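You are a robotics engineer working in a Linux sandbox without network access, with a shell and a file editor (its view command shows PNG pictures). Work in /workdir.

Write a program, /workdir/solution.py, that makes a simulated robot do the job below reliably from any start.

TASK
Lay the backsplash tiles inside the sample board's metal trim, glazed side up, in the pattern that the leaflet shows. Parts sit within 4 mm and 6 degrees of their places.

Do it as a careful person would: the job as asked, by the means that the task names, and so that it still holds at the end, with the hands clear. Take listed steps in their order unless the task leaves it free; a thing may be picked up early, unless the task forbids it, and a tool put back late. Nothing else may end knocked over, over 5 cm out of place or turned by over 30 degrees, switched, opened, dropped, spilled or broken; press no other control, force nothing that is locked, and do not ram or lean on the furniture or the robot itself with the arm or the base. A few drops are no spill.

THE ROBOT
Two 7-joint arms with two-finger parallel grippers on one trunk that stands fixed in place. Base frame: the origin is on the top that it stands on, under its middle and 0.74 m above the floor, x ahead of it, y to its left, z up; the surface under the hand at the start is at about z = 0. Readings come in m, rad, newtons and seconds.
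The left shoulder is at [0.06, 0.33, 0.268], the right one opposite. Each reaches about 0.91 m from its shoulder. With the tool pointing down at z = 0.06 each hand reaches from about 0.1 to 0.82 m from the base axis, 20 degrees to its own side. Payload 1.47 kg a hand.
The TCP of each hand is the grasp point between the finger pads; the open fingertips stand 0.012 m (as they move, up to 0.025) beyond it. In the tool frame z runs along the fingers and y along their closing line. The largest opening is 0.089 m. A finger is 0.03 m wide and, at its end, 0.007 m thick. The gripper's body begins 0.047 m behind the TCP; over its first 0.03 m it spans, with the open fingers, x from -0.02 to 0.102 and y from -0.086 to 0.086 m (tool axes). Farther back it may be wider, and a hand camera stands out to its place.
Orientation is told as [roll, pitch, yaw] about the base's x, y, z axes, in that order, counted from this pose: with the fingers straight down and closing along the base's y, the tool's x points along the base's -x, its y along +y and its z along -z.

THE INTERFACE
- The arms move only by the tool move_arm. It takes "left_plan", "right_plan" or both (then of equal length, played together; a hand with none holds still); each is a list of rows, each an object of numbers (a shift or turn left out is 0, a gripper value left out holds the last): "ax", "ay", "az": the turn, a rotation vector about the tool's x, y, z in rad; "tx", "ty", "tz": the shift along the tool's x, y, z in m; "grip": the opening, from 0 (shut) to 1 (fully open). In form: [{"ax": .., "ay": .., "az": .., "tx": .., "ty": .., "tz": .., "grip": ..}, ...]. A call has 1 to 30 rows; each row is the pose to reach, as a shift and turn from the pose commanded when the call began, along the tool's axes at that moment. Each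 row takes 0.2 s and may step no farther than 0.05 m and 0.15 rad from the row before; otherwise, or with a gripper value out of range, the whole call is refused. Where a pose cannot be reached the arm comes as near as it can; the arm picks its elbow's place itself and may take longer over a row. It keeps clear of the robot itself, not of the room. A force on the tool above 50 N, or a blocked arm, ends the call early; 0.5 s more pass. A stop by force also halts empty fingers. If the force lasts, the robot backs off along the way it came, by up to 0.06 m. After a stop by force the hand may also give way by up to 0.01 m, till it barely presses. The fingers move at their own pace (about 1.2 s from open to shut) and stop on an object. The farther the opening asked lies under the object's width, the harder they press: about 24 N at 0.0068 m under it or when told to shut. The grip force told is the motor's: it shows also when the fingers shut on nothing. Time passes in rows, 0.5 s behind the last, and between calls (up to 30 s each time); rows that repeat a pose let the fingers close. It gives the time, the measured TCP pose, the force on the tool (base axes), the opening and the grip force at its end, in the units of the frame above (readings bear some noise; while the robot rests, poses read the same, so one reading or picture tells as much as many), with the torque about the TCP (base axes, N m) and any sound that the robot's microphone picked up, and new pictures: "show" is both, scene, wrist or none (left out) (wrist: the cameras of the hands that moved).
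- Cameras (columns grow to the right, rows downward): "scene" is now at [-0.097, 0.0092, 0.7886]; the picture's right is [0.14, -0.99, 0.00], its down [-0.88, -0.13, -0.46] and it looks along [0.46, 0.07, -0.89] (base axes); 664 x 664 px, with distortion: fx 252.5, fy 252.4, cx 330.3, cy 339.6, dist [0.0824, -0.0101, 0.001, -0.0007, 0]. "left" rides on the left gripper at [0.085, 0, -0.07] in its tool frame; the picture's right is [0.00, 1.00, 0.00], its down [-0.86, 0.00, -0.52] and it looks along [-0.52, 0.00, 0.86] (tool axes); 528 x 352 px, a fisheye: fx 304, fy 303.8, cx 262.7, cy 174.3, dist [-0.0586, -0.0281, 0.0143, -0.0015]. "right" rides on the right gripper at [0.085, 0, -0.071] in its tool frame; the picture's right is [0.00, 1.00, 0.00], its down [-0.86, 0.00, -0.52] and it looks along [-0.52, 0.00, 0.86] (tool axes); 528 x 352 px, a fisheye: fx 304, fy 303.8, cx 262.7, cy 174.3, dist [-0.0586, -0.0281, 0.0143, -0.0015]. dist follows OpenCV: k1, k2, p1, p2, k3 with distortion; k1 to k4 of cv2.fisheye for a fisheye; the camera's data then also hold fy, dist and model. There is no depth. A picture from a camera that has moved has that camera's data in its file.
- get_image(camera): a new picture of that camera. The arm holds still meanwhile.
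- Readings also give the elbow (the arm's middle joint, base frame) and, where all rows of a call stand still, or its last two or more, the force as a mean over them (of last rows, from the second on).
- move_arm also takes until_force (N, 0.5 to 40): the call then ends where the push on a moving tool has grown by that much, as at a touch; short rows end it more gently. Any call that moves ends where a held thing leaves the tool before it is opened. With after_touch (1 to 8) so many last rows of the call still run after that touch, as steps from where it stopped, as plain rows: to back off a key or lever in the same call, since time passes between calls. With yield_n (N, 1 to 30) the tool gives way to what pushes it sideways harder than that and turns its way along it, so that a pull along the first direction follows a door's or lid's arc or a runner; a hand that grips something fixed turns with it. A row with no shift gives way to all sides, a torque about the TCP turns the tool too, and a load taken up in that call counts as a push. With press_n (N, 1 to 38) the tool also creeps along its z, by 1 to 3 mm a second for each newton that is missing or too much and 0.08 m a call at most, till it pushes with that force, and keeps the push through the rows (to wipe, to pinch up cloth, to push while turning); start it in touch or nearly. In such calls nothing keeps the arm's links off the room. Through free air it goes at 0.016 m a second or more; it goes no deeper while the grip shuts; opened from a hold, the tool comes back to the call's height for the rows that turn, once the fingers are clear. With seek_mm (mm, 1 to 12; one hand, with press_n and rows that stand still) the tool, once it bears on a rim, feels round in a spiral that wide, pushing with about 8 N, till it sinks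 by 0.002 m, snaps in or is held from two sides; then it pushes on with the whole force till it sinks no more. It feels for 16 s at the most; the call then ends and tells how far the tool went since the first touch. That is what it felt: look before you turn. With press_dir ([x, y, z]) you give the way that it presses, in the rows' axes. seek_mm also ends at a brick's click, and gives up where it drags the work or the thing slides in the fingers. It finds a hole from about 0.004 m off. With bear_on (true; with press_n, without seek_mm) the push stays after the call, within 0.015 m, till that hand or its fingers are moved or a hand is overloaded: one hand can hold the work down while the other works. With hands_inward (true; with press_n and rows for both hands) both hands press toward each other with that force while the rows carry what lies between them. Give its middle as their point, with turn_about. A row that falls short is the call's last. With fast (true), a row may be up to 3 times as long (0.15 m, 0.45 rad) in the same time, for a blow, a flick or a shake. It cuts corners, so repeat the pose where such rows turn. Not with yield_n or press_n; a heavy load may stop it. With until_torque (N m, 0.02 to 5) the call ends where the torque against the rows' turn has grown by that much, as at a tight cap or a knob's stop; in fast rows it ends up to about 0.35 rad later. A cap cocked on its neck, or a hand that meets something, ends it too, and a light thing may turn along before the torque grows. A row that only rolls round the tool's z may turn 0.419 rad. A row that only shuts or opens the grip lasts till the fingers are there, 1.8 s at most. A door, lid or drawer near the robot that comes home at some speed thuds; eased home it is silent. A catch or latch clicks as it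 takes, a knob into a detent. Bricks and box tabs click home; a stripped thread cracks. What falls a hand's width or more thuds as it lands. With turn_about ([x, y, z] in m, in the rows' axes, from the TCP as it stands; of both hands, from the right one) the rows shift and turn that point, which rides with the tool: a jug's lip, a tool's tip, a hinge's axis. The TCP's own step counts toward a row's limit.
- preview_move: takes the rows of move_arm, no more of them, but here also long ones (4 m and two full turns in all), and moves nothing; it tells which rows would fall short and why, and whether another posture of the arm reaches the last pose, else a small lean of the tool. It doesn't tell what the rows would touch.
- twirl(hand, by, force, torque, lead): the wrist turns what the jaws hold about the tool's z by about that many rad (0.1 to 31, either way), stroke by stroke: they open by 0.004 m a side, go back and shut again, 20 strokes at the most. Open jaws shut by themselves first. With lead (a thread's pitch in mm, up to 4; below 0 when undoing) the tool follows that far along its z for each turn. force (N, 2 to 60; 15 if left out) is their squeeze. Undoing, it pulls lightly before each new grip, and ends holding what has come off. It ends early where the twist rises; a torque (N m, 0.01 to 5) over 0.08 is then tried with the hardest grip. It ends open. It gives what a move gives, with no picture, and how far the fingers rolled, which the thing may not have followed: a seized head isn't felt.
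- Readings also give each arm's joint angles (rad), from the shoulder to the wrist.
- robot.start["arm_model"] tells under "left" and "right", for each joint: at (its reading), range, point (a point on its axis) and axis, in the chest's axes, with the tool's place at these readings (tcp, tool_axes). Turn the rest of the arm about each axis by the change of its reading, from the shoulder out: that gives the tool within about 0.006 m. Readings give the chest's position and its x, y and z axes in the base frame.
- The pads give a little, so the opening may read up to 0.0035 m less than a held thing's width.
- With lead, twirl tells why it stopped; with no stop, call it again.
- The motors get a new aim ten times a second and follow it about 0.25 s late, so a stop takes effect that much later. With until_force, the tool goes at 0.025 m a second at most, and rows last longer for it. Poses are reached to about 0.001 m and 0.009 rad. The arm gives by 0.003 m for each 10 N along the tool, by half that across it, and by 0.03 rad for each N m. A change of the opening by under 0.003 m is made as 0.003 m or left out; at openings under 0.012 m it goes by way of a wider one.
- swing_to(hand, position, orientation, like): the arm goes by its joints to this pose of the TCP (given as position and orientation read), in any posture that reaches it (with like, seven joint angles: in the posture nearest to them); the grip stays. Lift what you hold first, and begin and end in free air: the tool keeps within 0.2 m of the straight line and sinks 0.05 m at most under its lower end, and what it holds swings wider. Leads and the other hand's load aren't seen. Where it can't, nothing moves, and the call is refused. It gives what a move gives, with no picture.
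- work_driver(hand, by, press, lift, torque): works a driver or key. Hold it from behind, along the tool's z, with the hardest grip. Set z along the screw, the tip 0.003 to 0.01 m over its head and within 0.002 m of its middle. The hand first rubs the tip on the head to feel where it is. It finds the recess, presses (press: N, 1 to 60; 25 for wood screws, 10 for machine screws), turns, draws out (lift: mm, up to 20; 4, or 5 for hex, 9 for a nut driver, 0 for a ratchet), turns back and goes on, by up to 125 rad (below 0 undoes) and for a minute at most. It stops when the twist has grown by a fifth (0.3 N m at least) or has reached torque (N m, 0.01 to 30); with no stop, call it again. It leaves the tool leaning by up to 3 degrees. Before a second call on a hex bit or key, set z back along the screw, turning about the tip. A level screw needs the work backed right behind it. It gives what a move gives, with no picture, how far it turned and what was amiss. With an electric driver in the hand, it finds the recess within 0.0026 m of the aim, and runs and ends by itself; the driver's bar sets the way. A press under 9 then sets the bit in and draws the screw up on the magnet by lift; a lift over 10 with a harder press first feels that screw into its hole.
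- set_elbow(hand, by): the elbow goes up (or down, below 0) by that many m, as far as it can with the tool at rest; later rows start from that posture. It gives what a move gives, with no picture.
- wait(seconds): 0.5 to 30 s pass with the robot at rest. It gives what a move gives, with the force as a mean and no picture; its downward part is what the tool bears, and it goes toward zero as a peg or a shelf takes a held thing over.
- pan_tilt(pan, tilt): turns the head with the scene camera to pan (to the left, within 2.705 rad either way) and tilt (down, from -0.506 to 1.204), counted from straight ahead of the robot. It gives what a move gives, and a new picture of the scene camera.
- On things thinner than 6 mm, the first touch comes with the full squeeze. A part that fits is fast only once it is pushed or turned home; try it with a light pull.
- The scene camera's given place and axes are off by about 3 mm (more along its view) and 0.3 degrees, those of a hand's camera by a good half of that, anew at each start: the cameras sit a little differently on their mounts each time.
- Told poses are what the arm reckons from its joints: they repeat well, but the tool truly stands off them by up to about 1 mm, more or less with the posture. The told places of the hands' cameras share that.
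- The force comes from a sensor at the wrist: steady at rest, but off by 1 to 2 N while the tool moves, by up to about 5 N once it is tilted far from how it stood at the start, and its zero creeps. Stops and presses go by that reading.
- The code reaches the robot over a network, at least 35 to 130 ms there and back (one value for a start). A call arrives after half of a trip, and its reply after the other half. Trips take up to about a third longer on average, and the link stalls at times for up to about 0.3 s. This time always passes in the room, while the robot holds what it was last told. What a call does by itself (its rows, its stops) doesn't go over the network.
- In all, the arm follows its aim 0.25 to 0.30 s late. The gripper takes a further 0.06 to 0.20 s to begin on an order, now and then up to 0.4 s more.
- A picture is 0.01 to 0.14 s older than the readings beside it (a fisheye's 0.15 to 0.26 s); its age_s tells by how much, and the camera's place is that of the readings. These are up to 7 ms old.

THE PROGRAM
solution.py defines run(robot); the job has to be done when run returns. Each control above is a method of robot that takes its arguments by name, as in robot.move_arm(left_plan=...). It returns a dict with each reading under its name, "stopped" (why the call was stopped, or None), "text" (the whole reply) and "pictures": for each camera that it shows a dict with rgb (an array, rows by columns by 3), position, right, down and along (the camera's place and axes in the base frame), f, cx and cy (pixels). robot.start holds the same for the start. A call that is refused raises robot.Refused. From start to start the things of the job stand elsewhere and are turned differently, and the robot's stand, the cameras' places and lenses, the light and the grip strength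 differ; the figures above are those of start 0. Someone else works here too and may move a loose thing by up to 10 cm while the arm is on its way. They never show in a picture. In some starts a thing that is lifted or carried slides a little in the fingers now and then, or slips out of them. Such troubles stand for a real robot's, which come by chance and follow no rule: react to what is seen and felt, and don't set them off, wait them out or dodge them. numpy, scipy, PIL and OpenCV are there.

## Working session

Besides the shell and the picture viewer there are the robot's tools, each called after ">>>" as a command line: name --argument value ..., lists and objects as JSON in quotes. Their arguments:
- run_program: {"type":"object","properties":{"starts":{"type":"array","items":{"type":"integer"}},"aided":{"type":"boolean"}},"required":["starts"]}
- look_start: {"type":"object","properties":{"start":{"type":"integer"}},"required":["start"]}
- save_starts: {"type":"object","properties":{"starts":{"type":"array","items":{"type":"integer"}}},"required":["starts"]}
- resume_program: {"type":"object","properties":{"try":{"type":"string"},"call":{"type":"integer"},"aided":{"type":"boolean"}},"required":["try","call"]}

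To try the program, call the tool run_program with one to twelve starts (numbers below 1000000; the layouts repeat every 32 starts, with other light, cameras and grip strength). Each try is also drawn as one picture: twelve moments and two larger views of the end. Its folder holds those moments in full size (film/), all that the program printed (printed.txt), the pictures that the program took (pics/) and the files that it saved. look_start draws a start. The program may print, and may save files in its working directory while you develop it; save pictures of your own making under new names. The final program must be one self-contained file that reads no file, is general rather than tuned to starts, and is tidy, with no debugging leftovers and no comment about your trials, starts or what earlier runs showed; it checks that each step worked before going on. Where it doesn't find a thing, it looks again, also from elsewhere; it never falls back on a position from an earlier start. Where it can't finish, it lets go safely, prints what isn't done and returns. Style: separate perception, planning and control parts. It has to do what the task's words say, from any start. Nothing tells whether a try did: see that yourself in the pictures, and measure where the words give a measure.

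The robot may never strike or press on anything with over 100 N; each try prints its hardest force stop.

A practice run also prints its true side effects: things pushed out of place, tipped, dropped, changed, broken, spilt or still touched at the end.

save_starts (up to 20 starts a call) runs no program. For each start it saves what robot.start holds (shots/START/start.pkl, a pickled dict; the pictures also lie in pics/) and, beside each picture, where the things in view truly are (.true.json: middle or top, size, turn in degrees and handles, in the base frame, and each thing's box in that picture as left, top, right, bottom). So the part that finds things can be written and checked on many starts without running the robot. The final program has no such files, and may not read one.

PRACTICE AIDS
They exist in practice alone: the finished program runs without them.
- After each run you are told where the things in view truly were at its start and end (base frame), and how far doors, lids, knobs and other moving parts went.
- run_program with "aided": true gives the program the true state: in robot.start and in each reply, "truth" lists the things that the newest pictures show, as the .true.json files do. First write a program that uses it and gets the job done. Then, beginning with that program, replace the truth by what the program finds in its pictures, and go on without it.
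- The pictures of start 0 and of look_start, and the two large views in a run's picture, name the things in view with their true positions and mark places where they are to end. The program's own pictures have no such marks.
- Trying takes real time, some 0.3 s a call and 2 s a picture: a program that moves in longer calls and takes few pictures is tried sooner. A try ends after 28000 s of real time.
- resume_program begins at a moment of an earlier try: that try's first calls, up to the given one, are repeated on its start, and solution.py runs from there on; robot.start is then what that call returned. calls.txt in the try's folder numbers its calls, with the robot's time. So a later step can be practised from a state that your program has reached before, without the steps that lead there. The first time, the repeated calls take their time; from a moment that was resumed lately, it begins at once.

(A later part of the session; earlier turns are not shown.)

```bash
cd /workdir && cp solution.py keep/solution_final_r35.py && mkdir -p keep/dev_r35 && cp dev/p[0-9]*.py keep/dev_r35/ && wc -l dev/p[0-9]*.py && cat dev/p1_model.py && cat dev/p3b_steps.py
```

```text
   324 dev/p1_model.py
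   309 dev/p2a_core.py
   284 dev/p2b_find.py
    83 dev/p2c_close.py
   221 dev/p3a_paths.py
   400 dev/p3b_steps.py
   167 dev/p4a_arm.py
   588 dev/p4b_job.py
  2376 total
"""Lays the backsplash tiles into the sample board, in the leaflet's pattern and order.

Parts: the job's geometry, perception (pictures to poses), planning (poses to
grasps and paths) and control (moving the arms and checking each step).
Lengths are in m, angles in rad, poses are 4 x 4 matrices in the base frame.
"""
from collections import Counter, namedtuple
from contextlib import suppress
from dataclasses import dataclass, field, replace
from itertools import product

import cv2
import numpy as np
from scipy.ndimage import gaussian_filter1d, map_coordinates
from scipy.optimize import linprog
from scipy.spatial.transform import Rotation
from scipy.special import expit

# ----------------------------------------------------------------------------
# Geometry of the job and of the robot
# ----------------------------------------------------------------------------


def box(x0, y0, x1, y1):
    return np.array([[x0, y0], [x1, y0], [x1, y1], [x0, y1]])


# A kind is a tile in one way of lying. Its frame is on the upper face, with y along its length.
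THICKNESS = 0.012
GLAZE_DEPTH = 0.009
EASED_BY = (0.0003, 0.0008)
FACE_UP, FACE_DOWN, ON_EDGE = "face up", "face down", "on edge"
Kind = namedtuple("Kind", "glaze outline middle width grips symmetry lie height", defaults=(FACE_UP, THICKNESS))
ANGLED = np.array([[-0.0245, -0.0491], [0.0245, -0.0491], [0.0245, 0.0491], [-0.0245, 0.0001]])
GLAZES = {kind.glaze: kind for kind in (
    Kind("green", ANGLED, (0.0027, -0.0109), 0.049, (-0.016, -0.026, -0.007, -0.001), 1),
    Kind("yellow", ANGLED, (0.0027, -0.0109), 0.049, (-0.016, -0.026, -0.007, -0.001), 1),
    Kind("liner", box(-0.012, -0.0745, 0.012, 0.0745), (0, 0), 0.024, (0, 0.015, -0.015, 0.03, -0.03), 2),
    Kind("white", box(-0.0245, -0.0495, 0.0245, 0.0495), (0, 0), 0.049, (0, 0.012, -0.012, 0.024, -0.024), 2),
    Kind("flower", box(-0.0245, -0.0245, 0.0245, 0.0245), (0, 0), 0.049, (0,), 4))}


def face_down(kind):
    """The same tile turned over, with two grips that lie side by side where its sides are parallel."""
    parallel = np.sort(kind.outline[:, 1])[1:3].mean()
    return kind._replace(outline=kind.outline[::-1] * (-1, 1), middle=(-kind.middle[0], kind.middle[1]),
                         grips=(parallel + 0.018, parallel - 0.018), lie=FACE_DOWN)


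KINDS = {**GLAZES, **{f"{glaze} {FACE_DOWN}": face_down(kind) for glaze, kind in GLAZES.items()},
         f"liner {ON_EDGE}": Kind("liner", box(-0.0048, -0.0745, 0.0048, 0.0745), (0, 0), THICKNESS,
                                  (0, 0.03, -0.03), 2, ON_EDGE, 0.024)}

# The board's frame lies on the table under the middle of the trim, the label toward -y.
PLATE = box(-0.1743, -0.1104, 0.1743, 0.0984)
TRIM_INSIDE = box(-0.151, -0.0762, 0.151, 0.0762)
TRIM_OUTSIDE = box(-0.154, -0.0794, 0.154, 0.0794)
TRIM_BARS = [box(-0.154, -0.0794, 0.154, -0.0762), box(-0.154, 0.0762, 0.154, 0.0794),
             box(-0.154, -0.0794, -0.151, 0.0794), box(0.151, -0.0794, 0.154, 0.0794)]
LABEL = box(-0.0798, -0.1047, 0.0798, -0.0867)
PLATE_TOP = 0.020
TRIM_SHOULDER = 0.0277
TRIM_TOP = 0.029
LAID_TOP = PLATE_TOP + THICKNESS

# The leaflet's steps in their order. "snug" is a small shift that saves play for later tiles.
Slot = namedtuple("Slot", "kind x y yaw snug")
PATTERN = [
    Slot("green", -0.125, -0.0254, 0.0, (0.0, -0.0012)),
    Slot("yellow", -0.125, 0.0254, np.pi, (-0.0008, 0.0005)),
    Slot("liner", -0.0875, 0.0, 0.0, (-0.0010, 0.0)),
    Slot("white", -0.050, 0.025, 0.0, (-0.0012, 0.0010)),
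    Slot("white", -0.025, -0.050, np.pi / 2, (-0.0012, -0.0008)),
    Slot("flower", 0.0, 0.0, 0.0, (-0.0012, -0.0008)),
    Slot("white", 0.025, 0.050, np.pi / 2, (-0.0014, 0.0010)),
    Slot("white", 0.050, -0.025, 0.0, (-0.0014, 0.0)),
    Slot("liner", 0.0875, 0.0, 0.0, (-0.0017, 0.0)),
    Slot("yellow", 0.125, -0.0254, 0.0, (0.0007, -0.0012)),
    Slot("green", 0.125, 0.0254, np.pi, (0.0, 0.0)),
]

# The leaflet's frame lies in the middle of its foot: x to the reader's right, y away from them.
LEAFLET_WIDTH = 0.42
LEAFLET_LENGTH = 0.303
LEAFLET_LEAN = np.radians(30)
LEAFLET_PLAN_AT = (0.139, 0.048)
LEAFLET_PLAN_SCALE = 0.315
LEAFLET_DEPTH = 0.195

# Where things are looked for, and the robot's own parts that stand on the table.
SEARCHED = box(-0.06, -0.8, 0.78, 0.8)
TRUNK_RADIUS = 0.022
TRUNK_FOOT_RADIUS = 0.06
ARM_FOOT_RADIUS = 0.066

# A wall runs along the table's left side, this far from its edge.
WALL_GAP = 0.17

# How far the fingertips stand beyond the TCP, by opening.
TIP_OPENINGS = [0.0, 0.024, 0.036, 0.049, 0.055, 0.062, 0.076, 0.089]
TIP_REACHES = [0.0244, 0.0252, 0.0245, 0.0231, 0.0220, 0.0207, 0.0169, 0.0122]
FULL_OPENING = 0.089
HAND_CAMERA = np.array([0.085, 0.0, -0.07])
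TOOL_DOWN = np.diag([-1.0, 1.0, -1.0])


def tip_reach(opening):
    return float(np.interp(opening, TIP_OPENINGS, TIP_REACHES))


def frame(position=(0, 0, 0), turn=(0, 0, 0)):
    """The pose with this position and this rotation (a rotation vector or a matrix)."""
    pose = np.eye(4)
    pose[:3, :3] = turn if np.ndim(turn) == 2 else Rotation.from_rotvec(turn).as_matrix()
    pose[:3, 3] = position
    return pose


def flat(x, y, z=0.0, yaw=0.0):
    return frame((x, y, z), (0, 0, yaw))


def hand_pose(position, heading, lean=(0.0, 0.0, 0.0)):
    """Fingers down and the hand's camera toward the heading, then leant by a rotation vector."""
    return frame(position, lean) @ flat(0, 0, 0, heading + np.pi) @ frame(turn=TOOL_DOWN)


def heading_and_lean(tool):
    axis = np.cross([0, 0, -1.0], tool[:3, 2])
    lean = axis / np.sinc(tilt_of(tool) / np.pi)
    return yaw_of(frame(turn=-lean) @ tool), lean


def turn_between(a, b):
    return Rotation.from_matrix(a[:3, :3].T @ b[:3, :3]).as_rotvec()


def blend(a, b, share):
    return shifted(a @ frame(turn=share * turn_between(a, b)), share * (b[:3, 3] - a[:3, 3]))


def inverse(pose):
    return frame(-pose[:3, :3].T @ pose[:3, 3], pose[:3, :3].T)


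def shifted(pose, shift):
    return frame(pose[:3, 3] + shift, pose[:3, :3])


def apply(pose, points):
    return np.asarray(points) @ pose[:3, :3].T + pose[:3, 3]


def at_height(outline, z):
    return np.column_stack([outline, np.full(len(outline), z)])


def footprint(pose, outline):
    return apply(pose, at_height(outline, 0.0))[:, :2]


def yaw_of(pose):
    return float(np.arctan2(pose[1, 0], pose[0, 0]))


def tilt_of(pose):
    return float(np.arccos(min(1.0, abs(pose[2, 2]))))


def wrap(angle, period=2 * np.pi):
    return (angle + period / 2) % period - period / 2


def distance(a, b):
    return float(np.linalg.norm(a[:2, 3] - b[:2, 3]))


def sides(outline):
    """Start, end and outward normal of each side of a counter-clockwise outline."""
    ends = np.roll(outline, -1, axis=0)
    along = ends - outline
    along /= np.linalg.norm(along, axis=1, keepdims=True)
    return outline, ends, np.column_stack([along[:, 1], -along[:, 0]])


def outside_by(outline, points):
    """How far points lie outside a convex outline (below 0: inside)."""
    starts, _, normals = sides(outline)
    return (points[..., :2] @ normals.T - (starts * normals).sum(axis=1)).max(axis=-1)


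def gap_between(a, b, shifts=np.zeros(2)):
    """Width of the best separating strip between convex outlines (below 0: they overlap), a being shifted."""
    def one_way(p, q, moved):
        starts, _, normals = sides(p)
        return ((q @ normals.T).min(axis=0) - (starts * normals).sum(axis=1) + moved @ normals.T).max(axis=-1)
    return np.maximum(one_way(a, b, -shifts), one_way(b, a, shifts))


def inset(outline, by):
    starts, _, normals = sides(outline)
    levels = (starts * normals).sum(axis=1) - by
    return np.array([np.linalg.solve(normals[[i - 1, i]], levels[[i - 1, i]]) for i in range(len(outline))])


def disc(centre, radius):
    angles = np.arange(12) * np.pi / 6
    return np.asarray(centre) + radius * np.column_stack([np.cos(angles), np.sin(angles)])


def rim_points(outline, step):
    return np.vstack([np.linspace(a, b, int(np.linalg.norm(b - a) / step) + 1, endpoint=False)
                      for a, b, _ in zip(*sides(outline))])


def area_points(outline, step):
    low, high = outline.min(axis=0), outline.max(axis=0)
    low = low + (high - low) % step / 2
    grid = np.mgrid[low[0]:high[0]:step, low[1]:high[1]:step].reshape(2, -1).T
    return grid[outside_by(outline, grid) < 1e-9]


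def slot_pose(slot, shift=(0.0, 0.0)):
    return flat(slot.x + shift[0], slot.y + shift[1], LAID_TOP, slot.yaw)


def alike_poses(kind, pose):
    """The poses in which a tile of this kind covers the same place."""
    symmetry = KINDS[kind].symmetry
    return [pose @ flat(0, 0, 0, 2 * np.pi * turn / symmetry) for turn in range(symmetry)]


def nearest_alike(kind, pose, near):
    return min(alike_poses(kind, pose), key=lambda alike: abs(wrap(yaw_of(alike) - yaw_of(near))))


@dataclass(eq=False)
class Tile:
    """A tile, with the holds and the number of drags that were tried on it, and how often a finger was blocked."""
    kind: str
    pose: np.ndarray
    quality: float = 1.0
    holds: list = field(default_factory=list)
    drags: int = 0
    blocks: int = 0

    @property
    def glaze(self):
        return KINDS[self.kind].glaze

    @property
    def lie(self):
        return KINDS[self.kind].lie

    @property
    def outline(self):
        return footprint(self.pose, KINDS[self.kind].outline)

    @property
    def corners(self):
        kind = KINDS[self.kind]
        return apply(self.pose, np.vstack([at_height(kind.outline, 0.0), at_height(kind.outline, -kind.height)]))

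    @property
    def top(self):
        return float(self.corners[:, 2].max())

    def lies_on(self, other):
        return gap_between(self.outline, other.outline) < -0.002 and self.top > other.top + 0.005


Solid = namedtuple("Solid", "outline top")


@dataclass
class Scene:
    """What is known to stand on the table.

    "laid" holds the laid tiles' poses on the board, and "slid" how often each was slid since it was
    let go, both by slot. "refuted" lists tiles that weren't there on a closer look.
    """
    board: np.ndarray
    leaflet: np.ndarray
    table: np.ndarray
    feet: list
    loose: list = field(default_factory=list)
    laid: dict = field(default_factory=dict)
    slid: Counter = field(default_factory=Counter)
    refuted: list = field(default_factory=list)

    @property
    def wall(self):
        return self.table[:, 1].max() + WALL_GAP

    @property
    def open_slots(self):
        return [slot for slot in range(len(PATTERN)) if slot not in self.laid]

    def from_feet(self, tile):
        """How far a tile lies from the nearer arm's foot."""
        return min(np.linalg.norm(tile.pose[:2, 3] - self.feet, axis=1))

    def laid_tiles(self):
        return [Tile(PATTERN[index].kind, self.board @ pose) for index, pose in self.laid.items()]

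    def laid_outlines(self, without=None):
        """The laid tiles' outlines in the board's frame."""
        return [Tile(PATTERN[index].kind, pose).outline for index, pose in self.laid.items() if index != without]

    def supports(self, without=None):
        """What a tile can lie on, apart from the table."""
        return ([Solid(footprint(self.board, PLATE), PLATE_TOP)]
                + [Solid(footprint(self.board, bar), TRIM_TOP) for bar in TRIM_BARS]
                + [Solid(tile.outline, tile.top) for tile in self.laid_tiles() + self.loose if tile is not without])

    def uprights(self):
        stand = footprint(self.leaflet, box(-LEAFLET_WIDTH / 2, 0, LEAFLET_WIDTH / 2, LEAFLET_DEPTH))
        outlines = [stand, disc((0, 0), TRUNK_FOOT_RADIUS), *(disc(foot, ARM_FOOT_RADIUS) for foot in self.feet)]
        return [Solid(outline, LAID_TOP) for outline in outlines]

    def solids(self, without=None):
        return self.supports(without) + self.uprights()


# ----------------------------------------------------------------------------
# Planning: grasps, drags and the way into a slot
# ----------------------------------------------------------------------------

# The joints between laid tiles leave no room for a finger, so a tile is held by the top of its
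# sides only, and let go when it is in its slot with the fingertips just over its neighbours.
GRIP_DEPTH = 0.0045
DEEP_GRIP = 0.008
FINGER_CLEARANCE = 0.0013
FINGER_WIDTH = 0.030
FINGER_THICKNESS = 0.007
FINGER_TAPER = 0.25
HOVER_GAP = 0.015

# A tile is turned over by passing it between the hands, which face each other with level fingers.
MEETING_HEIGHT = 0.15
MEETING_DISTANCE = 0.15
TO_LEVEL = frame(turn=(0, np.pi / 2, 0))
TO_OTHER_FACE = frame((0, 0, -THICKNESS), (0, np.pi, 0))

# "hold" is the tool's pose in the tile's frame. A step without a slot leaves its tile on the table.
Grasp = namedtuple("Grasp", "hold opening cost")
Carry = namedtuple("Carry", "side tile grasp target slot")
Drag = namedtuple("Drag", "side tile touch end shift slot")
Toppling = namedtuple("Toppling", "side tile touch end")
Turnover = namedtuple("Turnover", "side tile grasp")


def finger_room(tool, opening, width, solids):
    """How far the open fingers keep from what they go down beside."""
    tips = apply(tool, [(x * FINGER_WIDTH / 2, y * width / 2, tip_reach(width)) for y in (-1, 1) for x in (-1, 1)])
    room = 0.02
    for sign, lowest in zip((-1, 1), tips[:, 2].reshape(2, 2).min(axis=1)):
        for solid in solids:
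            if solid.top > lowest - 0.001:
                thickness = FINGER_THICKNESS + FINGER_TAPER * (solid.top - lowest)
                near, far = sorted(sign * np.array([width / 2, opening / 2 + thickness]))
                section = at_height(box(-FINGER_WIDTH / 2, near, FINGER_WIDTH / 2, far), tip_reach(width))
                room = min(room, gap_between(apply(tool, section)[::-1, :2], solid.outline))
    return room


def grasps(scene, tile, without, least_room):
    """The ways to grip a tile across its width where it lies."""
    kind = KINDS[tile.kind]
    solids = [solid for solid in scene.solids(without) if gap_between(tile.outline, solid.outline) < 0.05]
    height = tip_reach(kind.width) - (GRIP_DEPTH if kind.lie == FACE_UP else DEEP_GRIP)
    found = []
    for quarter, heading, along in product(range(1 + (kind.symmetry == 4)), (np.pi / 2, -np.pi / 2), kind.grips):
        hold = flat(0, 0, 0, quarter * np.pi / 2) @ hand_pose((0, along, height), heading)
        clear = hand_room(scene, tile.pose @ hold)
        for play in (0.014, 0.008) if clear > 0.004 else ():
            room = finger_room(tile.pose @ hold, kind.width + play, kind.width, solids)
            if room > least_room:
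                cost = (15 * abs(along - kind.grips[0]) + 40 * (0.014 - play) + 60 * max(0, 0.007 - room)
                        + 25 * max(0, 0.02 - clear) + sum(np.allclose(hold, old) for old in tile.holds))
< truncated lines 390-461 >
...:
            moved = Tile(tile.kind, spot)
            onward = (topplings(scene, chains, moved, tile) if tile.lie == ON_EDGE
                      else carries(scene, chains, moved, takings(scene, chains, moved, tile, 0.01), place, slot))
            if onward:
                options.append((least_cost(there) + least_cost(onward), cheapest(there, 1)[0]))
        if len(options) >= 25 and least_cost(options) < 0.5 + 0.02 * len(options):
            break
    return cheapest(options, 6)


def touch_pose(point, heading, bearing, lean):
    """The shut fingertips on a point, the hand leaning toward the bearing."""
    tool = hand_pose((0, 0, 0), heading, lean * np.array([-np.sin(bearing), np.cos(bearing), 0]))
    corner = np.sign(np.round(-tool[2, :2], 2)) * (FINGER_WIDTH / 2, FINGER_THICKNESS)
    return shifted(tool, point - apply(tool, (*corner, tip_reach(0.0))))


def touches(scene, chains, tile, shift, slot=None):
    """Drags of a tile by this shift with the shut fingertips on its face, each with its cost."""
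    kind = KINDS[tile.kind]
    points = apply(tile.pose, at_height(area_points(inset(kind.outline, min(0.006, kind.width / 3)), 0.003), 0.0))
    offsets = points - apply(tile.pose, (*kind.middle, 0))
    ahead = np.append(shift, 0) / (np.linalg.norm(shift) + 0.005)
    swerve = np.linalg.norm(offsets, axis=1) + 2 * np.abs(np.cross(offsets, ahead)[:, 2]) - 0.8 * offsets @ ahead
    solids, options = scene.supports(tile), []
    for side, chain in chains.items():
        radii = np.linalg.norm(points[:, :2] - chain.base, axis=1)
        crowding = np.maximum(0, OTHER_ARM_RADIUS + 0.01 - chain.from_other_arm(points))
        marks = [swerve + 50 * (np.maximum(0, least - radii) + crowding) for least in (0.122, 0.132, 0.145)]
        for best in set(np.argmin(marks, axis=1)):
            start, end = points[best], points[best] + (*shift, 0)
            far, lean = max(radii[best], chain.polar(end)[0]), chain.lean_needed(start)
            last_lean = max(chain.lean_needed(end), min(lean, 0.1))
            if far > FARTHEST or crowding[best] > 0.01 or last_lean > 5 * lean + 1e-9:
                continue
            for aside, spin in product((0.0, 0.5, -0.5) if lean else (0.0,), (1.57, -1.57, 0.0)):
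                bearing = chain.polar(start)[1] + aside
                touch, last = (touch_pose(point, bearing + spin, bearing, angle / np.cos(aside))
                               for point, angle in ((start, lean), (end, last_lean)))
                way = [blend(touch, last, share) for share in (0.0, 0.33, 0.67, 1.0)]
                clear = min(min(hand_room(scene, tool), headroom(solids, tool)) for tool in way)
                spare = min(elbow_room(chain, scene, shifted(tool, (0, 0, 0.05))) for tool in (touch, last))
                if clear > 0.004 and spare > 0 and abs(chain.spin(last)) < WRIST_RANGE:
                    awkward = (spin == 0) != (radii[best] < 0.142)
                    cost = swerve[best] + 0.1 * far + 0.04 * awkward + 0.02 * abs(aside) + 2 * max(0, 0.02 - clear)
                    options.append((cost, Drag(side, tile, touch, last, shift, slot)))
    return options


def outline_below(tile, z):
    """The outline of that part of a tile which is lower than a height, or None if there is hardly any."""
    kind = KINDS[tile.kind]
    rim = rim_points(kind.outline, 0.003)
    points = apply(tile.pose, np.vstack([at_height(rim, 0.0), at_height(rim, -kind.height)]))
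    low = points[points[:, 2] < z, :2]
    return cv2.convexHull(np.int32(low * 1e4))[:, 0] / 1e4 if len(low) > 5 else None


def free_shifts(scene, tile):
    """Shifts by which a tile can be slid, each with a cost for its length and for what it grazes, the best first."""
    along_edges = [yaw_of(pose) + turn * np.pi / 2 for pose in (scene.board, scene.leaflet) for turn in range(4)]
    shifts = np.array([length * np.array([np.cos(angle), np.sin(angle)]) for length in np.arange(0.02, 0.29, 0.015)
                       for angle in [*np.arange(32) * np.pi / 16, *along_edges]])
    costs = np.linalg.norm(shifts, axis=1)
    for wall in scene.solids(tile):
        if (outline := outline_below(tile, wall.top - 0.003)) is not None:
            now = gap_between(outline, wall.outline)
            gaps = gap_between(outline, wall.outline, np.linspace(0.1 * shifts, shifts, 10)).min(axis=0)
            closing = min(now, 0.004) - gaps
            bump = 0.1 if wall.top < PLATE_TOP - 0.003 else np.where(closing < 0.004, 0.3, np.inf)
            costs += 6 * np.maximum(0, min(now, 0.015) - gaps) + np.where(closing > 0.001, bump, 0)
    return [(costs[i], shifts[i]) for i in np.argsort(costs)
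            if costs[i] < np.inf and on_table(scene, tile.outline + shifts[i])]


def topplings(scene, chains, tile, without):
    """Pushes that tip a tile from its edge onto a face, at best onto its back, each with its cost."""
    solids, options = scene.solids(without), []
    for sign, heading, (side, chain) in product((1, -1), (np.pi / 2, -np.pi / 2), chains.items()):
        fallen = footprint(tile.pose @ flat(sign * 0.018, 0), GLAZES[tile.glaze].outline)
        room = min((gap_between(fallen, solid.outline) for solid in solids if solid.top > tile.top - 0.02), default=1.0)
        start, end = (apply(tile.pose, (sign * x, 0, z)) for x, z in ((-0.022, -0.008), (0.008, -0.002)))
        swept = footprint(tile.pose @ flat(sign * -0.007, 0), box(-0.025, -0.018, 0.025, 0.018))
        free = all(solid.top < start[2] - 0.002 or gap_between(swept, solid.outline) > 0 for solid in solids)
        tools = [hand_pose(tip + (0, 0, tip_reach(0.0)), yaw_of(tile.pose) + heading) for tip in (start, end)]
        strains = [strain(chain, scene, tool) for tool in tools]
        if room > 0.003 and free and None not in strains:
            options.append((sum(strains) + 3 * (sign < 0), Toppling(side, tile, *tools)))
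    return options


def offer_pose(scene, chain, held):
    """Where a hand holds a tile out to the other one: between the arms, fingers level and the camera on top."""
    poses = [hand_pose((x, 0.02 * chain.side, MEETING_HEIGHT - held[0, 3]), -chain.side * np.pi / 2) @ TO_LEVEL
             for x in (0.36, 0.32, 0.28)]
    return max(poses, key=lambda pose: min(0.07, hand_room(scene, pose)))


def upright(tool):
    """The pose with the fingers down, for a hand that is pitched toward its camera."""
    x, y, _ = tool[:3, 1]
    return hand_pose(tool[:3, 3], np.arctan2(y, x) + np.pi / 2)


def counter_grip(kind, held):
    """The grip on a held tile from its other face, beside the fingers that hold it, in their tool's frame."""
    x, _, z = apply(held, (0, np.mean(KINDS[kind].grips), -THICKNESS))
    return frame((2 * x, 0, z + tip_reach(KINDS[kind].width) - DEEP_GRIP), (np.pi, 0, 0))


def drags_to_free(scene, chains, tile):
    """Drags that bring a tile to where it can be taken, or else a bit away from the arms' feet."""
    options, halfway = [], []
    for cost, shift in free_shifts(scene, tile):
        moved = Tile(tile.kind, resting_pose(tile.kind, shifted(tile.pose, (*shift, 0)), scene.supports(tile)))
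        taking = least_cost(topplings(scene, chains, moved, tile) if tile.lie == ON_EDGE
                            else takings(scene, chains, moved, tile, 0.015))
        gain = scene.from_feet(moved) - scene.from_feet(tile)
        if taking < np.inf:
            options += [(cost + 0.15 * taking + extra, drag) for extra, drag in
                        sorted(touches(scene, chains, tile, shift), key=lambda option: option[0])[:4]]
        elif gain > 0.03 and len(halfway) < 20:
            halfway += [(cost - 2 * gain + extra, drag) for extra, drag in touches(scene, chains, tile, shift)]
        if len(options) >= 40:
            break
    return cheapest(options, 20) + cheapest(halfway, 10)


def clearances(scene, slot, shifts):
    """How surely a slot's tile passes the trim, and the laid tiles, at each of these shifts from its place."""
    outline = Tile(PATTERN[slot].kind, slot_pose(PATTERN[slot])).outline
    return [np.prod([expit(gap_between(outline, other, shifts) / 0.0002)
                     for other in others if gap_between(outline, other) < 0.01], axis=0)
            for others in (TRIM_BARS, scene.laid_outlines(slot))]


def entry_pose(scene, slot, blocked):
    """The pose on the board at which a slot's tile is most likely to go in.

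    "blocked" lists the poses at which it came to a stop before. The height of each tells whether it
    met the trim or a tile, and so to which side the measurements may be off.
    """
    place = slot_pose(PATTERN[slot])
    errors = area_points(box(-0.003, -0.003, 0.003, 0.003), 0.0004)
    belief = (1 + (errors ** 2).sum(axis=1) / 0.0015 ** 2) ** -3
    for pose in blocked:
        trim, tiles = clearances(scene, slot, (pose - place)[:2, 3] + errors)
        on_trim = pose[2, 3] - THICKNESS < (TRIM_TOP + LAID_TOP) / 2
        belief *= 0.8 * (tiles * (1 - trim) if on_trim else 1 - tiles) + 0.2 * (1 - trim * tiles) + 1e-4
    shifts = area_points(box(-0.004, -0.004, 0.004, 0.004), 0.0003)
    trim, tiles = clearances(scene, slot, shifts[:, None] + errors)
    chances = (trim * tiles) @ belief / belief.sum()
    return slot_pose(PATTERN[slot], shifts[np.argmax(chances - np.linalg.norm(shifts - PATTERN[slot].snug, axis=1))])


def seat_pose(scene, slot):
    """Where a slot's tile is left on the board: snug, until the last tile is in."""
    return slot_pose(PATTERN[slot], (0, 0) if len(PATTERN) - 1 in scene.laid else PATTERN[slot].snug)


def misplacement(slot, pose):
    """How far a pose on the board is from a slot's place, and by how much it is turned."""
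    place = slot_pose(PATTERN[slot])
    return distance(pose, place), abs(wrap(yaw_of(nearest_alike(PATTERN[slot].kind, pose, place)) - yaw_of(place)))


def is_in_place(slot, pose):
    shift, turn = misplacement(slot, pose)
    return shift < 0.0034 and turn < np.radians(4.5)


def intruder(scene, slot):
    """The slot of the laid tile that reaches farthest into this one, or None if none does."""
    outline = Tile(PATTERN[slot].kind, slot_pose(PATTERN[slot])).outline
    gap, other = min(zip((gap_between(outline, laid) for laid in scene.laid_outlines()), scene.laid), default=(0, None))
    return other if gap < -0.001 else None


def slides(scene, chains, tile, slots, promising=True):
    """Drags that bring a tile into one of these slots, if it lies nearly there.

    A drag doesn't turn a tile. It is promising for one that lies square, and not on top of others.
    """
    radius = np.linalg.norm(KINDS[tile.kind].outline, axis=1).max()
    for slot in slots:
        shift, turn = misplacement(slot, inverse(scene.board) @ tile.pose)
        easy = turn * radius < 0.002 and tile.pose[2, 3] < LAID_TOP + 0.007 and scene.slid[slot] < 3
        if PATTERN[slot].kind == tile.kind and shift < 0.03 and turn < 0.12 and easy == promising:
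            to_seat = (scene.board @ seat_pose(scene, slot) - tile.pose)[:2, 3]
            yield from cheapest(touches(scene, chains, tile, to_seat, slot), 9)


def rightings(scene, chains, tile):
    """Steps toward bringing a tile's glazed side up."""
    if tile.lie == ON_EDGE:
        yield from cheapest(topplings(scene, chains, tile, tile), 6)
        yield from relays(scene, chains, tile)
    else:
        yield from cheapest([(cost, Turnover(side, tile, grasp))
                             for cost, side, grasp in takings(scene, chains, tile, tile)], 6)
    yield from drags_to_free(scene, chains, tile)


def next_steps(scene, chains, slot, at_work):
    """Steps that bring a slot nearer to being filled, the preferred ones first. Dropped tiles come first."""
    glaze = PATTERN[slot].kind
    place = scene.board @ slot_pose(PATTERN[slot])
    tiles = [tile for tile in scene.loose if tile.glaze == glaze]
    tiles = [tile for tile in tiles if tile.lie != FACE_UP or tile.top > THICKNESS + 0.004] or tiles
    for tile in sorted(scene.loose, key=lambda tile: -tile.top):
        in_slot = tile not in tiles and gap_between(tile.outline, Tile(glaze, place).outline) < 0
        in_the_way = in_slot or tile not in tiles and any(map(tile.lies_on, tiles))
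        if tile.lie != FACE_UP and (in_the_way or tile in tiles):
            yield from rightings(scene, chains, tile)
            return
        if in_the_way:
            yield from slides(scene, chains, tile, scene.open_slots)
            yield from relays(scene, chains, tile)
            yield from drags_to_free(scene, chains, tile)
            yield from slides(scene, chains, tile, scene.open_slots, promising=False)
            return
    for tile in tiles:
        yield from slides(scene, chains, tile, [slot])
    yield from cheapest([option for tile in tiles for option in
                         carries(scene, chains, tile, takings(scene, chains, tile, tile), place, slot, at_work)], 10)
    for tile in tiles:
        yield from relays(scene, chains, tile, slot)
    for tile in sorted(tiles, key=lambda tile: (tile.drags, -scene.from_feet(tile))):
        yield from drags_to_free(scene, chains, tile)
    for tile in tiles:
        yield from slides(scene, chains, tile, [slot], promising=False)


def carry_height(scene, tile, hold):
    """The TCP's height at which a held tile passes over all that lies on the table."""
    highest = max(solid.top for solid in scene.supports(tile))
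    return max(highest, LAID_TOP) + HOVER_GAP + KINDS[tile.kind].height + hold[2, 3]


def look_pose(grip):
    """Where the hand stops over a grip, with its fingertips clear of the board, to look."""
    return raised(grip, max(grip[2, 3] + 0.03, LAID_TOP + 0.036))


def whole_path(chain, scene, start, step):
    """All that the hand goes through for a step, or None if there is no free way."""
    if isinstance(step, (Drag, Toppling)):
        there = route(chain, scene, start, step.touch)
        return there and there + [[step.end]]
    grip = step.tile.pose @ step.grasp.hold
    there = route(chain, scene, start, grip)
    held = inverse(step.grasp.hold)
    if isinstance(step, Turnover):
        goal = upright(offer_pose(scene, chain, held))
    else:
        goal = shifted(step.target @ step.grasp.hold, (0, 0, GRIP_DEPTH))
    onward = route(chain, scene, grip, goal, carry_height(scene, step.tile, step.grasp.hold),
                   loaded_hand(step.tile.kind, held))
    return there and onward and there + onward


def lowest_fingertip(tool, opening):
    corners = box(-FINGER_WIDTH / 2, -opening / 2 - FINGER_THICKNESS, FINGER_WIDTH / 2, opening / 2 + FINGER_THICKNESS)
    return float(apply(tool, at_height(corners, tip_reach(opening)))[:, 2].min())


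def release_pose(target, held, width):
    """The tool's pose that has the held tile over its target and the fingertips just over the target's face."""
    tool = target @ inverse(held)
    return shifted(tool, (0, 0, max(0.0, target[2, 3] + FINGER_CLEARANCE - lowest_fingertip(tool, width))))
```

```bash
cd /workdir && sed -n 1,300p dev/p4b_job.py
```

```text
# ----------------------------------------------------------------------------
# Control: the job
# ----------------------------------------------------------------------------


class CannotFinish(Exception):
    pass


class Job:
    STEPS_PER_SLOT = 20

    def __init__(self, robot):
        self.link = Link(robot)
        self.arms = {side: Arm(self.link, side) for side in ("left", "right")}
        self.chains = {side: arm.chain for side, arm in self.arms.items()}
        self.head_mount = np.eye(4)
        self.woods = {}
        self.boards = {}
        self.scene = None
        self.at_work = None
        self.steps_taken = [0] * len(PATTERN)

    # Moving about

    def travel(self, arm, goal, height=TRAVEL_HEIGHT, body=HAND, **options):
        """Takes a hand to a pose on a free path, and tells whether it got there."""
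        legs = route(arm.chain, self.scene, arm.pose, goal, height, body)
        arm.raise_elbow()
        arrived = legs is not None and not arm.follow(legs, wall=self.scene.wall, **options)
        arm.raise_elbow()
        return arrived

    def park(self, arm):
        rest = rest_pose(arm.chain, self.scene)
        there = np.linalg.norm((arm.pose - rest)[:3, 3]) < 0.02
        if not there and (self.scene is None or not self.travel(arm, rest, opening=FULL_OPENING)):
            arm.go(raised(arm.pose, 0.3), opening=FULL_OPENING)
            arm.swing(rest)
        elif arm.is_twisted:
            arm.swing(rest)

    def use(self, side):
        """The arm of this side with its elbow up, and with the other one out of its way."""
        for arm in self.arms.values():
            if arm.name != side or arm.is_twisted:
                self.park(arm)
        self.at_work = side
        self.arms[side].raise_elbow()
        return self.arms[side]

    # Looking

    def look(self, arm=None, masked=False):
        """A new view from a hand's camera, or from the head's."""
        camera = arm.name if arm else "scene"
        view = View(arm.picture(), arm.mount) if arm else View(self.link.picture(camera), self.head_mount)
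        if arm:
            view.hide_fingers(arm.pose, arm.opening)
        if masked:
            self.mask(view)
        if camera not in self.woods:
            self.woods[camera] = wood_colour(view)
        view.wood = self.woods[camera]
        return view

    def mask(self, view):
        for arm in self.arms.values():
            view.hide_arm(arm.bones)
        if self.scene:
            view.hide_leaflet(self.scene.leaflet)

    def peek(self, point, z=0.16, side=None):
        """A view of a point of the table from a hand's camera, or None if no hand gets there."""
        def nearness(name):
            return self.chains[name].polar(point)[0] - 0.2 * (name == self.at_work)

        for name in [side] if side else sorted(self.arms, key=nearness):
            arm = self.use(name)
            for pose in lookouts(arm.chain, self.scene, point, z):
                legs = route(arm.chain, self.scene, arm.pose, pose)
                if legs and arm.can_follow(legs, FULL_OPENING) and self.travel(arm, pose, opening=FULL_OPENING):
                    return self.look(arm, masked=True)
        return None

    def overview(self):
        """Views of the whole table, with both arms out of the way."""
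        for arm in self.arms.values():
            self.park(arm)
        return [self.look(arm, masked=True) for arm in (None, *self.arms.values())]

    def find_fixtures(self, views):
        """Finds the board and the leaflet, if need be with the head turned another way."""
        board, leaflet = find_board(views[:1]), find_leaflet(views[0])
        for pan, tilt in ((0.0, 1.0), (0.3, 1.15), (-0.3, 1.15)):
            if board is None or leaflet is None:
                self.link.call("pan_tilt", pan=pan, tilt=tilt)
                views[0] = self.look(masked=True)
                board = find_board(views) if board is None else board
                leaflet = find_leaflet(views[0]) if leaflet is None else leaflet
        if board is None or leaflet is None:
            raise CannotFinish("the board wasn't found" if board is None else "no leaflet with this plan was found")
        return board, leaflet

    def gauge_height(self, arm, opening=0.049):
        """Touches the empty board twice with parted fingers, which tells by how much the arm misreads its height."""
        poses = [arm.chain.pose_over(self.scene.board[:3, 3], PLATE_TOP + tip_reach(opening), spin)
                   for spin in (1.6, 0.0, -1.6)]
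        usable = [touch for touch in poses if strain(arm.chain, self.scene, touch, 0.005) is not None]
        if usable and self.travel(arm, shifted(usable[0], (0, 0, 0.02)), opening=opening):
            errors = []
            for _ in range(2):
                if self.feel(arm, usable[0]):
                    errors.append(lowest_fingertip(arm.pose, opening) - PLATE_TOP)
                arm.go(shifted(arm.pose, (0, 0, 0.008)))
            arm.height_error[2] += min((error for error in errors if abs(error) < 0.005), default=0.0)

    def calibrate(self, arm):
        """Looks at the empty board from three sides, which tells where the hand's camera really sits."""
        self.gauge_height(arm)
        arm.mount = np.eye(4)
        views = []
        for z, spin in ((0.2, 1.6), (0.11, 0.0), (0.2, -1.6)):
            poses = [arm.chain.pose_over(self.scene.board[:3, 3], z + up, spin) for up in (0.0, 0.04, 0.08)]
            pose = next((pose for pose in poses if hand_room(self.scene, pose) > 0.025), None)
            if pose is not None and self.travel(arm, pose, opening=FULL_OPENING):
                views.append(self.look(arm))
        fit = calibrate_hand(views, self.scene.board) if len(views) > 1 else None
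        if fit is None or fit.quality < 0.6:
            return False
        arm.mount = fit.mount
        self.scene.board = self.boards[arm.name] = levelled(fit.pose, 0.0)
        return True

    def survey(self):
        for _ in range(3):
            views = self.overview()
            board, leaflet = self.find_fixtures(views)
            self.scene = Scene(board, leaflet, find_table(views[0]), [chain.base for chain in self.chains.values()])
            if all(self.calibrate(self.use(side)) for side in self.arms):
                break
        else:
            raise CannotFinish("the board couldn't be measured")
        self.park(self.arms[self.at_work])
        self.head_mount = self.head_mount @ calibrate_head(self.look(masked=True), self.scene.board)
        leaflet = find_leaflet(self.look())
        self.scene.leaflet = self.scene.leaflet if leaflet is None else leaflet
        self.note_tiles(self.overview(), dropped=False)

    def update_board(self, view, about, others=(), landmarks=False):
        """Measures the board, starting from where the working arm's readings had it. Tells whether it is there."""
        known = self.boards[self.at_work]
        board = refit_board(view, replace(self.scene, board=known), about, others, landmarks)
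        if board is None:
            return False
        if np.abs(footprint(board, TRIM_INSIDE) - footprint(known, TRIM_INSIDE)).max() > 0.003:
            self.move_board(board)
        self.scene.board = board
        return True

    def move_board(self, board):
        motion = board @ inverse(self.boards[self.at_work])
        self.boards = {side: motion @ pose for side, pose in self.boards.items()}
        self.scene.board = board

    def view_of_board(self, about, z=0.17):
        """A view of a point of the board from above. The board is looked for anew if it isn't there."""
        for _ in range(3):
            view = self.peek(apply(self.scene.board, (*about, 0)), z)
            if view and self.update_board(view, about):
                return view
            board = find_board(self.overview())
            if board is not None:
                self.move_board(max(board_yaws(board), key=lambda pose: pose[:2, 0] @ self.scene.board[:2, 0]))
        raise CannotFinish("the board isn't where it was, and wasn't found again")

    def missing(self):
        """How many tiles of each glaze are neither laid nor known to lie about."""
        counts = dict.fromkeys(GLAZES, 0)
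        for index, slot in enumerate(PATTERN):
            counts[slot.kind] += index not in self.scene.laid
        for tile in self.scene.loose:
            counts[tile.glaze] -= 1
        return counts

    def note_tiles(self, views, dropped=True):
        """Adds the missing tiles that these views show to the loose ones. Dropped ones may lie in any way."""
        wanted = self.missing()
        kinds = [name for name, kind in (KINDS if dropped else GLAZES).items() if wanted[kind.glaze] > 0]
        candidates = []
        for view in views:
            reach = 0.1 + view.origin[2] * (0.85 if view.fisheye else 2.0)
            middle = (view.origin + view.pose[:3, 2] * view.origin[2] * 0.7)[:2]
            low, high = np.maximum(middle - reach, self.scene.table[0]), np.minimum(middle + reach, self.scene.table[2])
            candidates += spot_tiles(view, kinds, box(*low, *high), self.scene, dropped)
        chosen = choose_tiles(candidates, wanted, self.scene.loose + self.scene.laid_tiles())
        self.scene.loose += chosen
        for tile in chosen:
            if dropped and tile.quality < SURE_QUALITY:
                self.verify(tile)

    def verify(self, tile):
        """Takes a closer look at a doubtful find, and forgets it unless it is there."""
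        view = self.peek(tile.pose[:3, 3], 0.14)
        if view and not self.update(view, tile):
            self.scene.loose.remove(tile)
            self.scene.refuted.append(tile)

    def search(self, glaze, near=None):
        """Looks for a missing tile: near where it was, then over the whole table, then from more places."""
        count = self.missing()[glaze]
        places = [(0.3, 0.0), (0.2, 0.2), (0.2, -0.2), (0.45, 0.35), (0.45, -0.35), (0.15, 0.5), (0.15, -0.5),
                  (0.5, 0.0), (0.6, 0.5), (0.6, -0.5), (0.05, 0.15), (0.05, -0.15)]
        looks = [lambda: [self.peek(near, 0.2)]] * (near is not None) + [self.overview]
        for look in looks + [lambda place=place: [self.peek(np.array(place), 0.22)] for place in places]:
            self.note_tiles([view for view in look() if view])
            if self.missing()[glaze] < count:
                return True
        self.scene.refuted.clear()
        return False

    def lose(self, tile, near):
        self.scene.loose.remove(tile)
        known = len(self.scene.loose)
        self.search(tile.glaze, near)
        for found in self.scene.loose[known:]:
            if found.kind == tile.kind:
                found.holds, found.drags = list(tile.holds), tile.drags

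    def refute(self, tile):
        self.scene.refuted.append(tile)
        self.lose(tile, tile.pose[:3, 3])

    def review(self, point):
        """Looks whether the tiles around a point are still there, and whether missing ones have come."""
        view = self.peek(point, 0.2)
        if view:
            self.scene.loose = [tile for tile in self.scene.loose
                                if np.linalg.norm(tile.pose[:3, 3] - point) > 0.18 or self.update(view, tile)]
            self.note_tiles([view])

    def update(self, view, tile, shift=0.009, turn=0.12):
        """Measures a loose tile anew near where it is thought to be, and tells whether it is there."""
        found = locate_tile(view, tile.kind, tile.pose, self.scene.supports(tile), shift, turn)
        if not confirms(found, tile):
            return False
        tile.pose = found.pose
        return True

    def update_or_search(self, view, tile, **reach):
        if view is None or not self.update(view, tile, **reach):
            self.refute(tile)
            return False
        return True

    # Handling a tile

    def is_holding(self, arm, tile):
        return abs(arm.opening - KINDS[tile.kind].width) < 0.004 and arm.reading("grasp_force") > 5

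    def pick(self, arm, tile, grasp):
        """Grips a tile where it lies. Returns its pose in the tool's frame, or None."""
        planned, width = tile.pose, KINDS[tile.kind].width
        tile.holds.append(grasp.hold)
        if not self.travel(arm, look_pose(planned @ grasp.hold), opening=grasp.opening):
            return None
        view = self.look(arm)
        if not self.update_or_search(view, tile):
            return None
        for other in self.scene.loose:
            if other is not tile and gap_between(other.outline, tile.outline) < 0.04:
                self.update(view, other)
        grip = nearest_alike(tile.kind, tile.pose, planned) @ grasp.hold
        room = finger_room(grip, grasp.opening, width, self.scene.solids(tile))
        if room < 0.001 or hand_room(self.scene, grip) < 0.002:
            return None
        if arm.follow([[shifted(grip, (0, 0, 0.012))], [grip]], step=0.005, until_force=4):
            tile.blocks += 1
            arm.go(look_pose(grip))
            self.review(tile.pose[:3, 3])
            return None
        arm.settle(grip, 0.0007, 2)
        arm.grip(0.0)
        if self.is_holding(arm, tile):
            error = apply(inverse(grip), arm.pose[:3, 3]) * (1, 0, 1)
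            return inverse(grasp.hold @ frame(error))
        arm.grip(grasp.opening)
        arm.go(look_pose(grip))
        self.refute(tile)
        return None

    def bring(self, arm, tile, held, tool):
        """Lifts the gripped tile and takes the hand to a pose, or over it. Tells whether it came along."""
        height = carry_height(self.scene, tile, inverse(held))
        arm.go(raised(arm.pose, min(height, arm.pose[2, 3] + 0.014)), step=0.007)
        return self.is_holding(arm, tile) and self.travel(arm, raised(tool, height), height,
                                                          loaded_hand(tile.kind, held), step=0.03)

    def set_down(self, arm, tile, held, place):
        """Lowers the held tile onto the table, or onto whatever it meets first, and lets go."""
```

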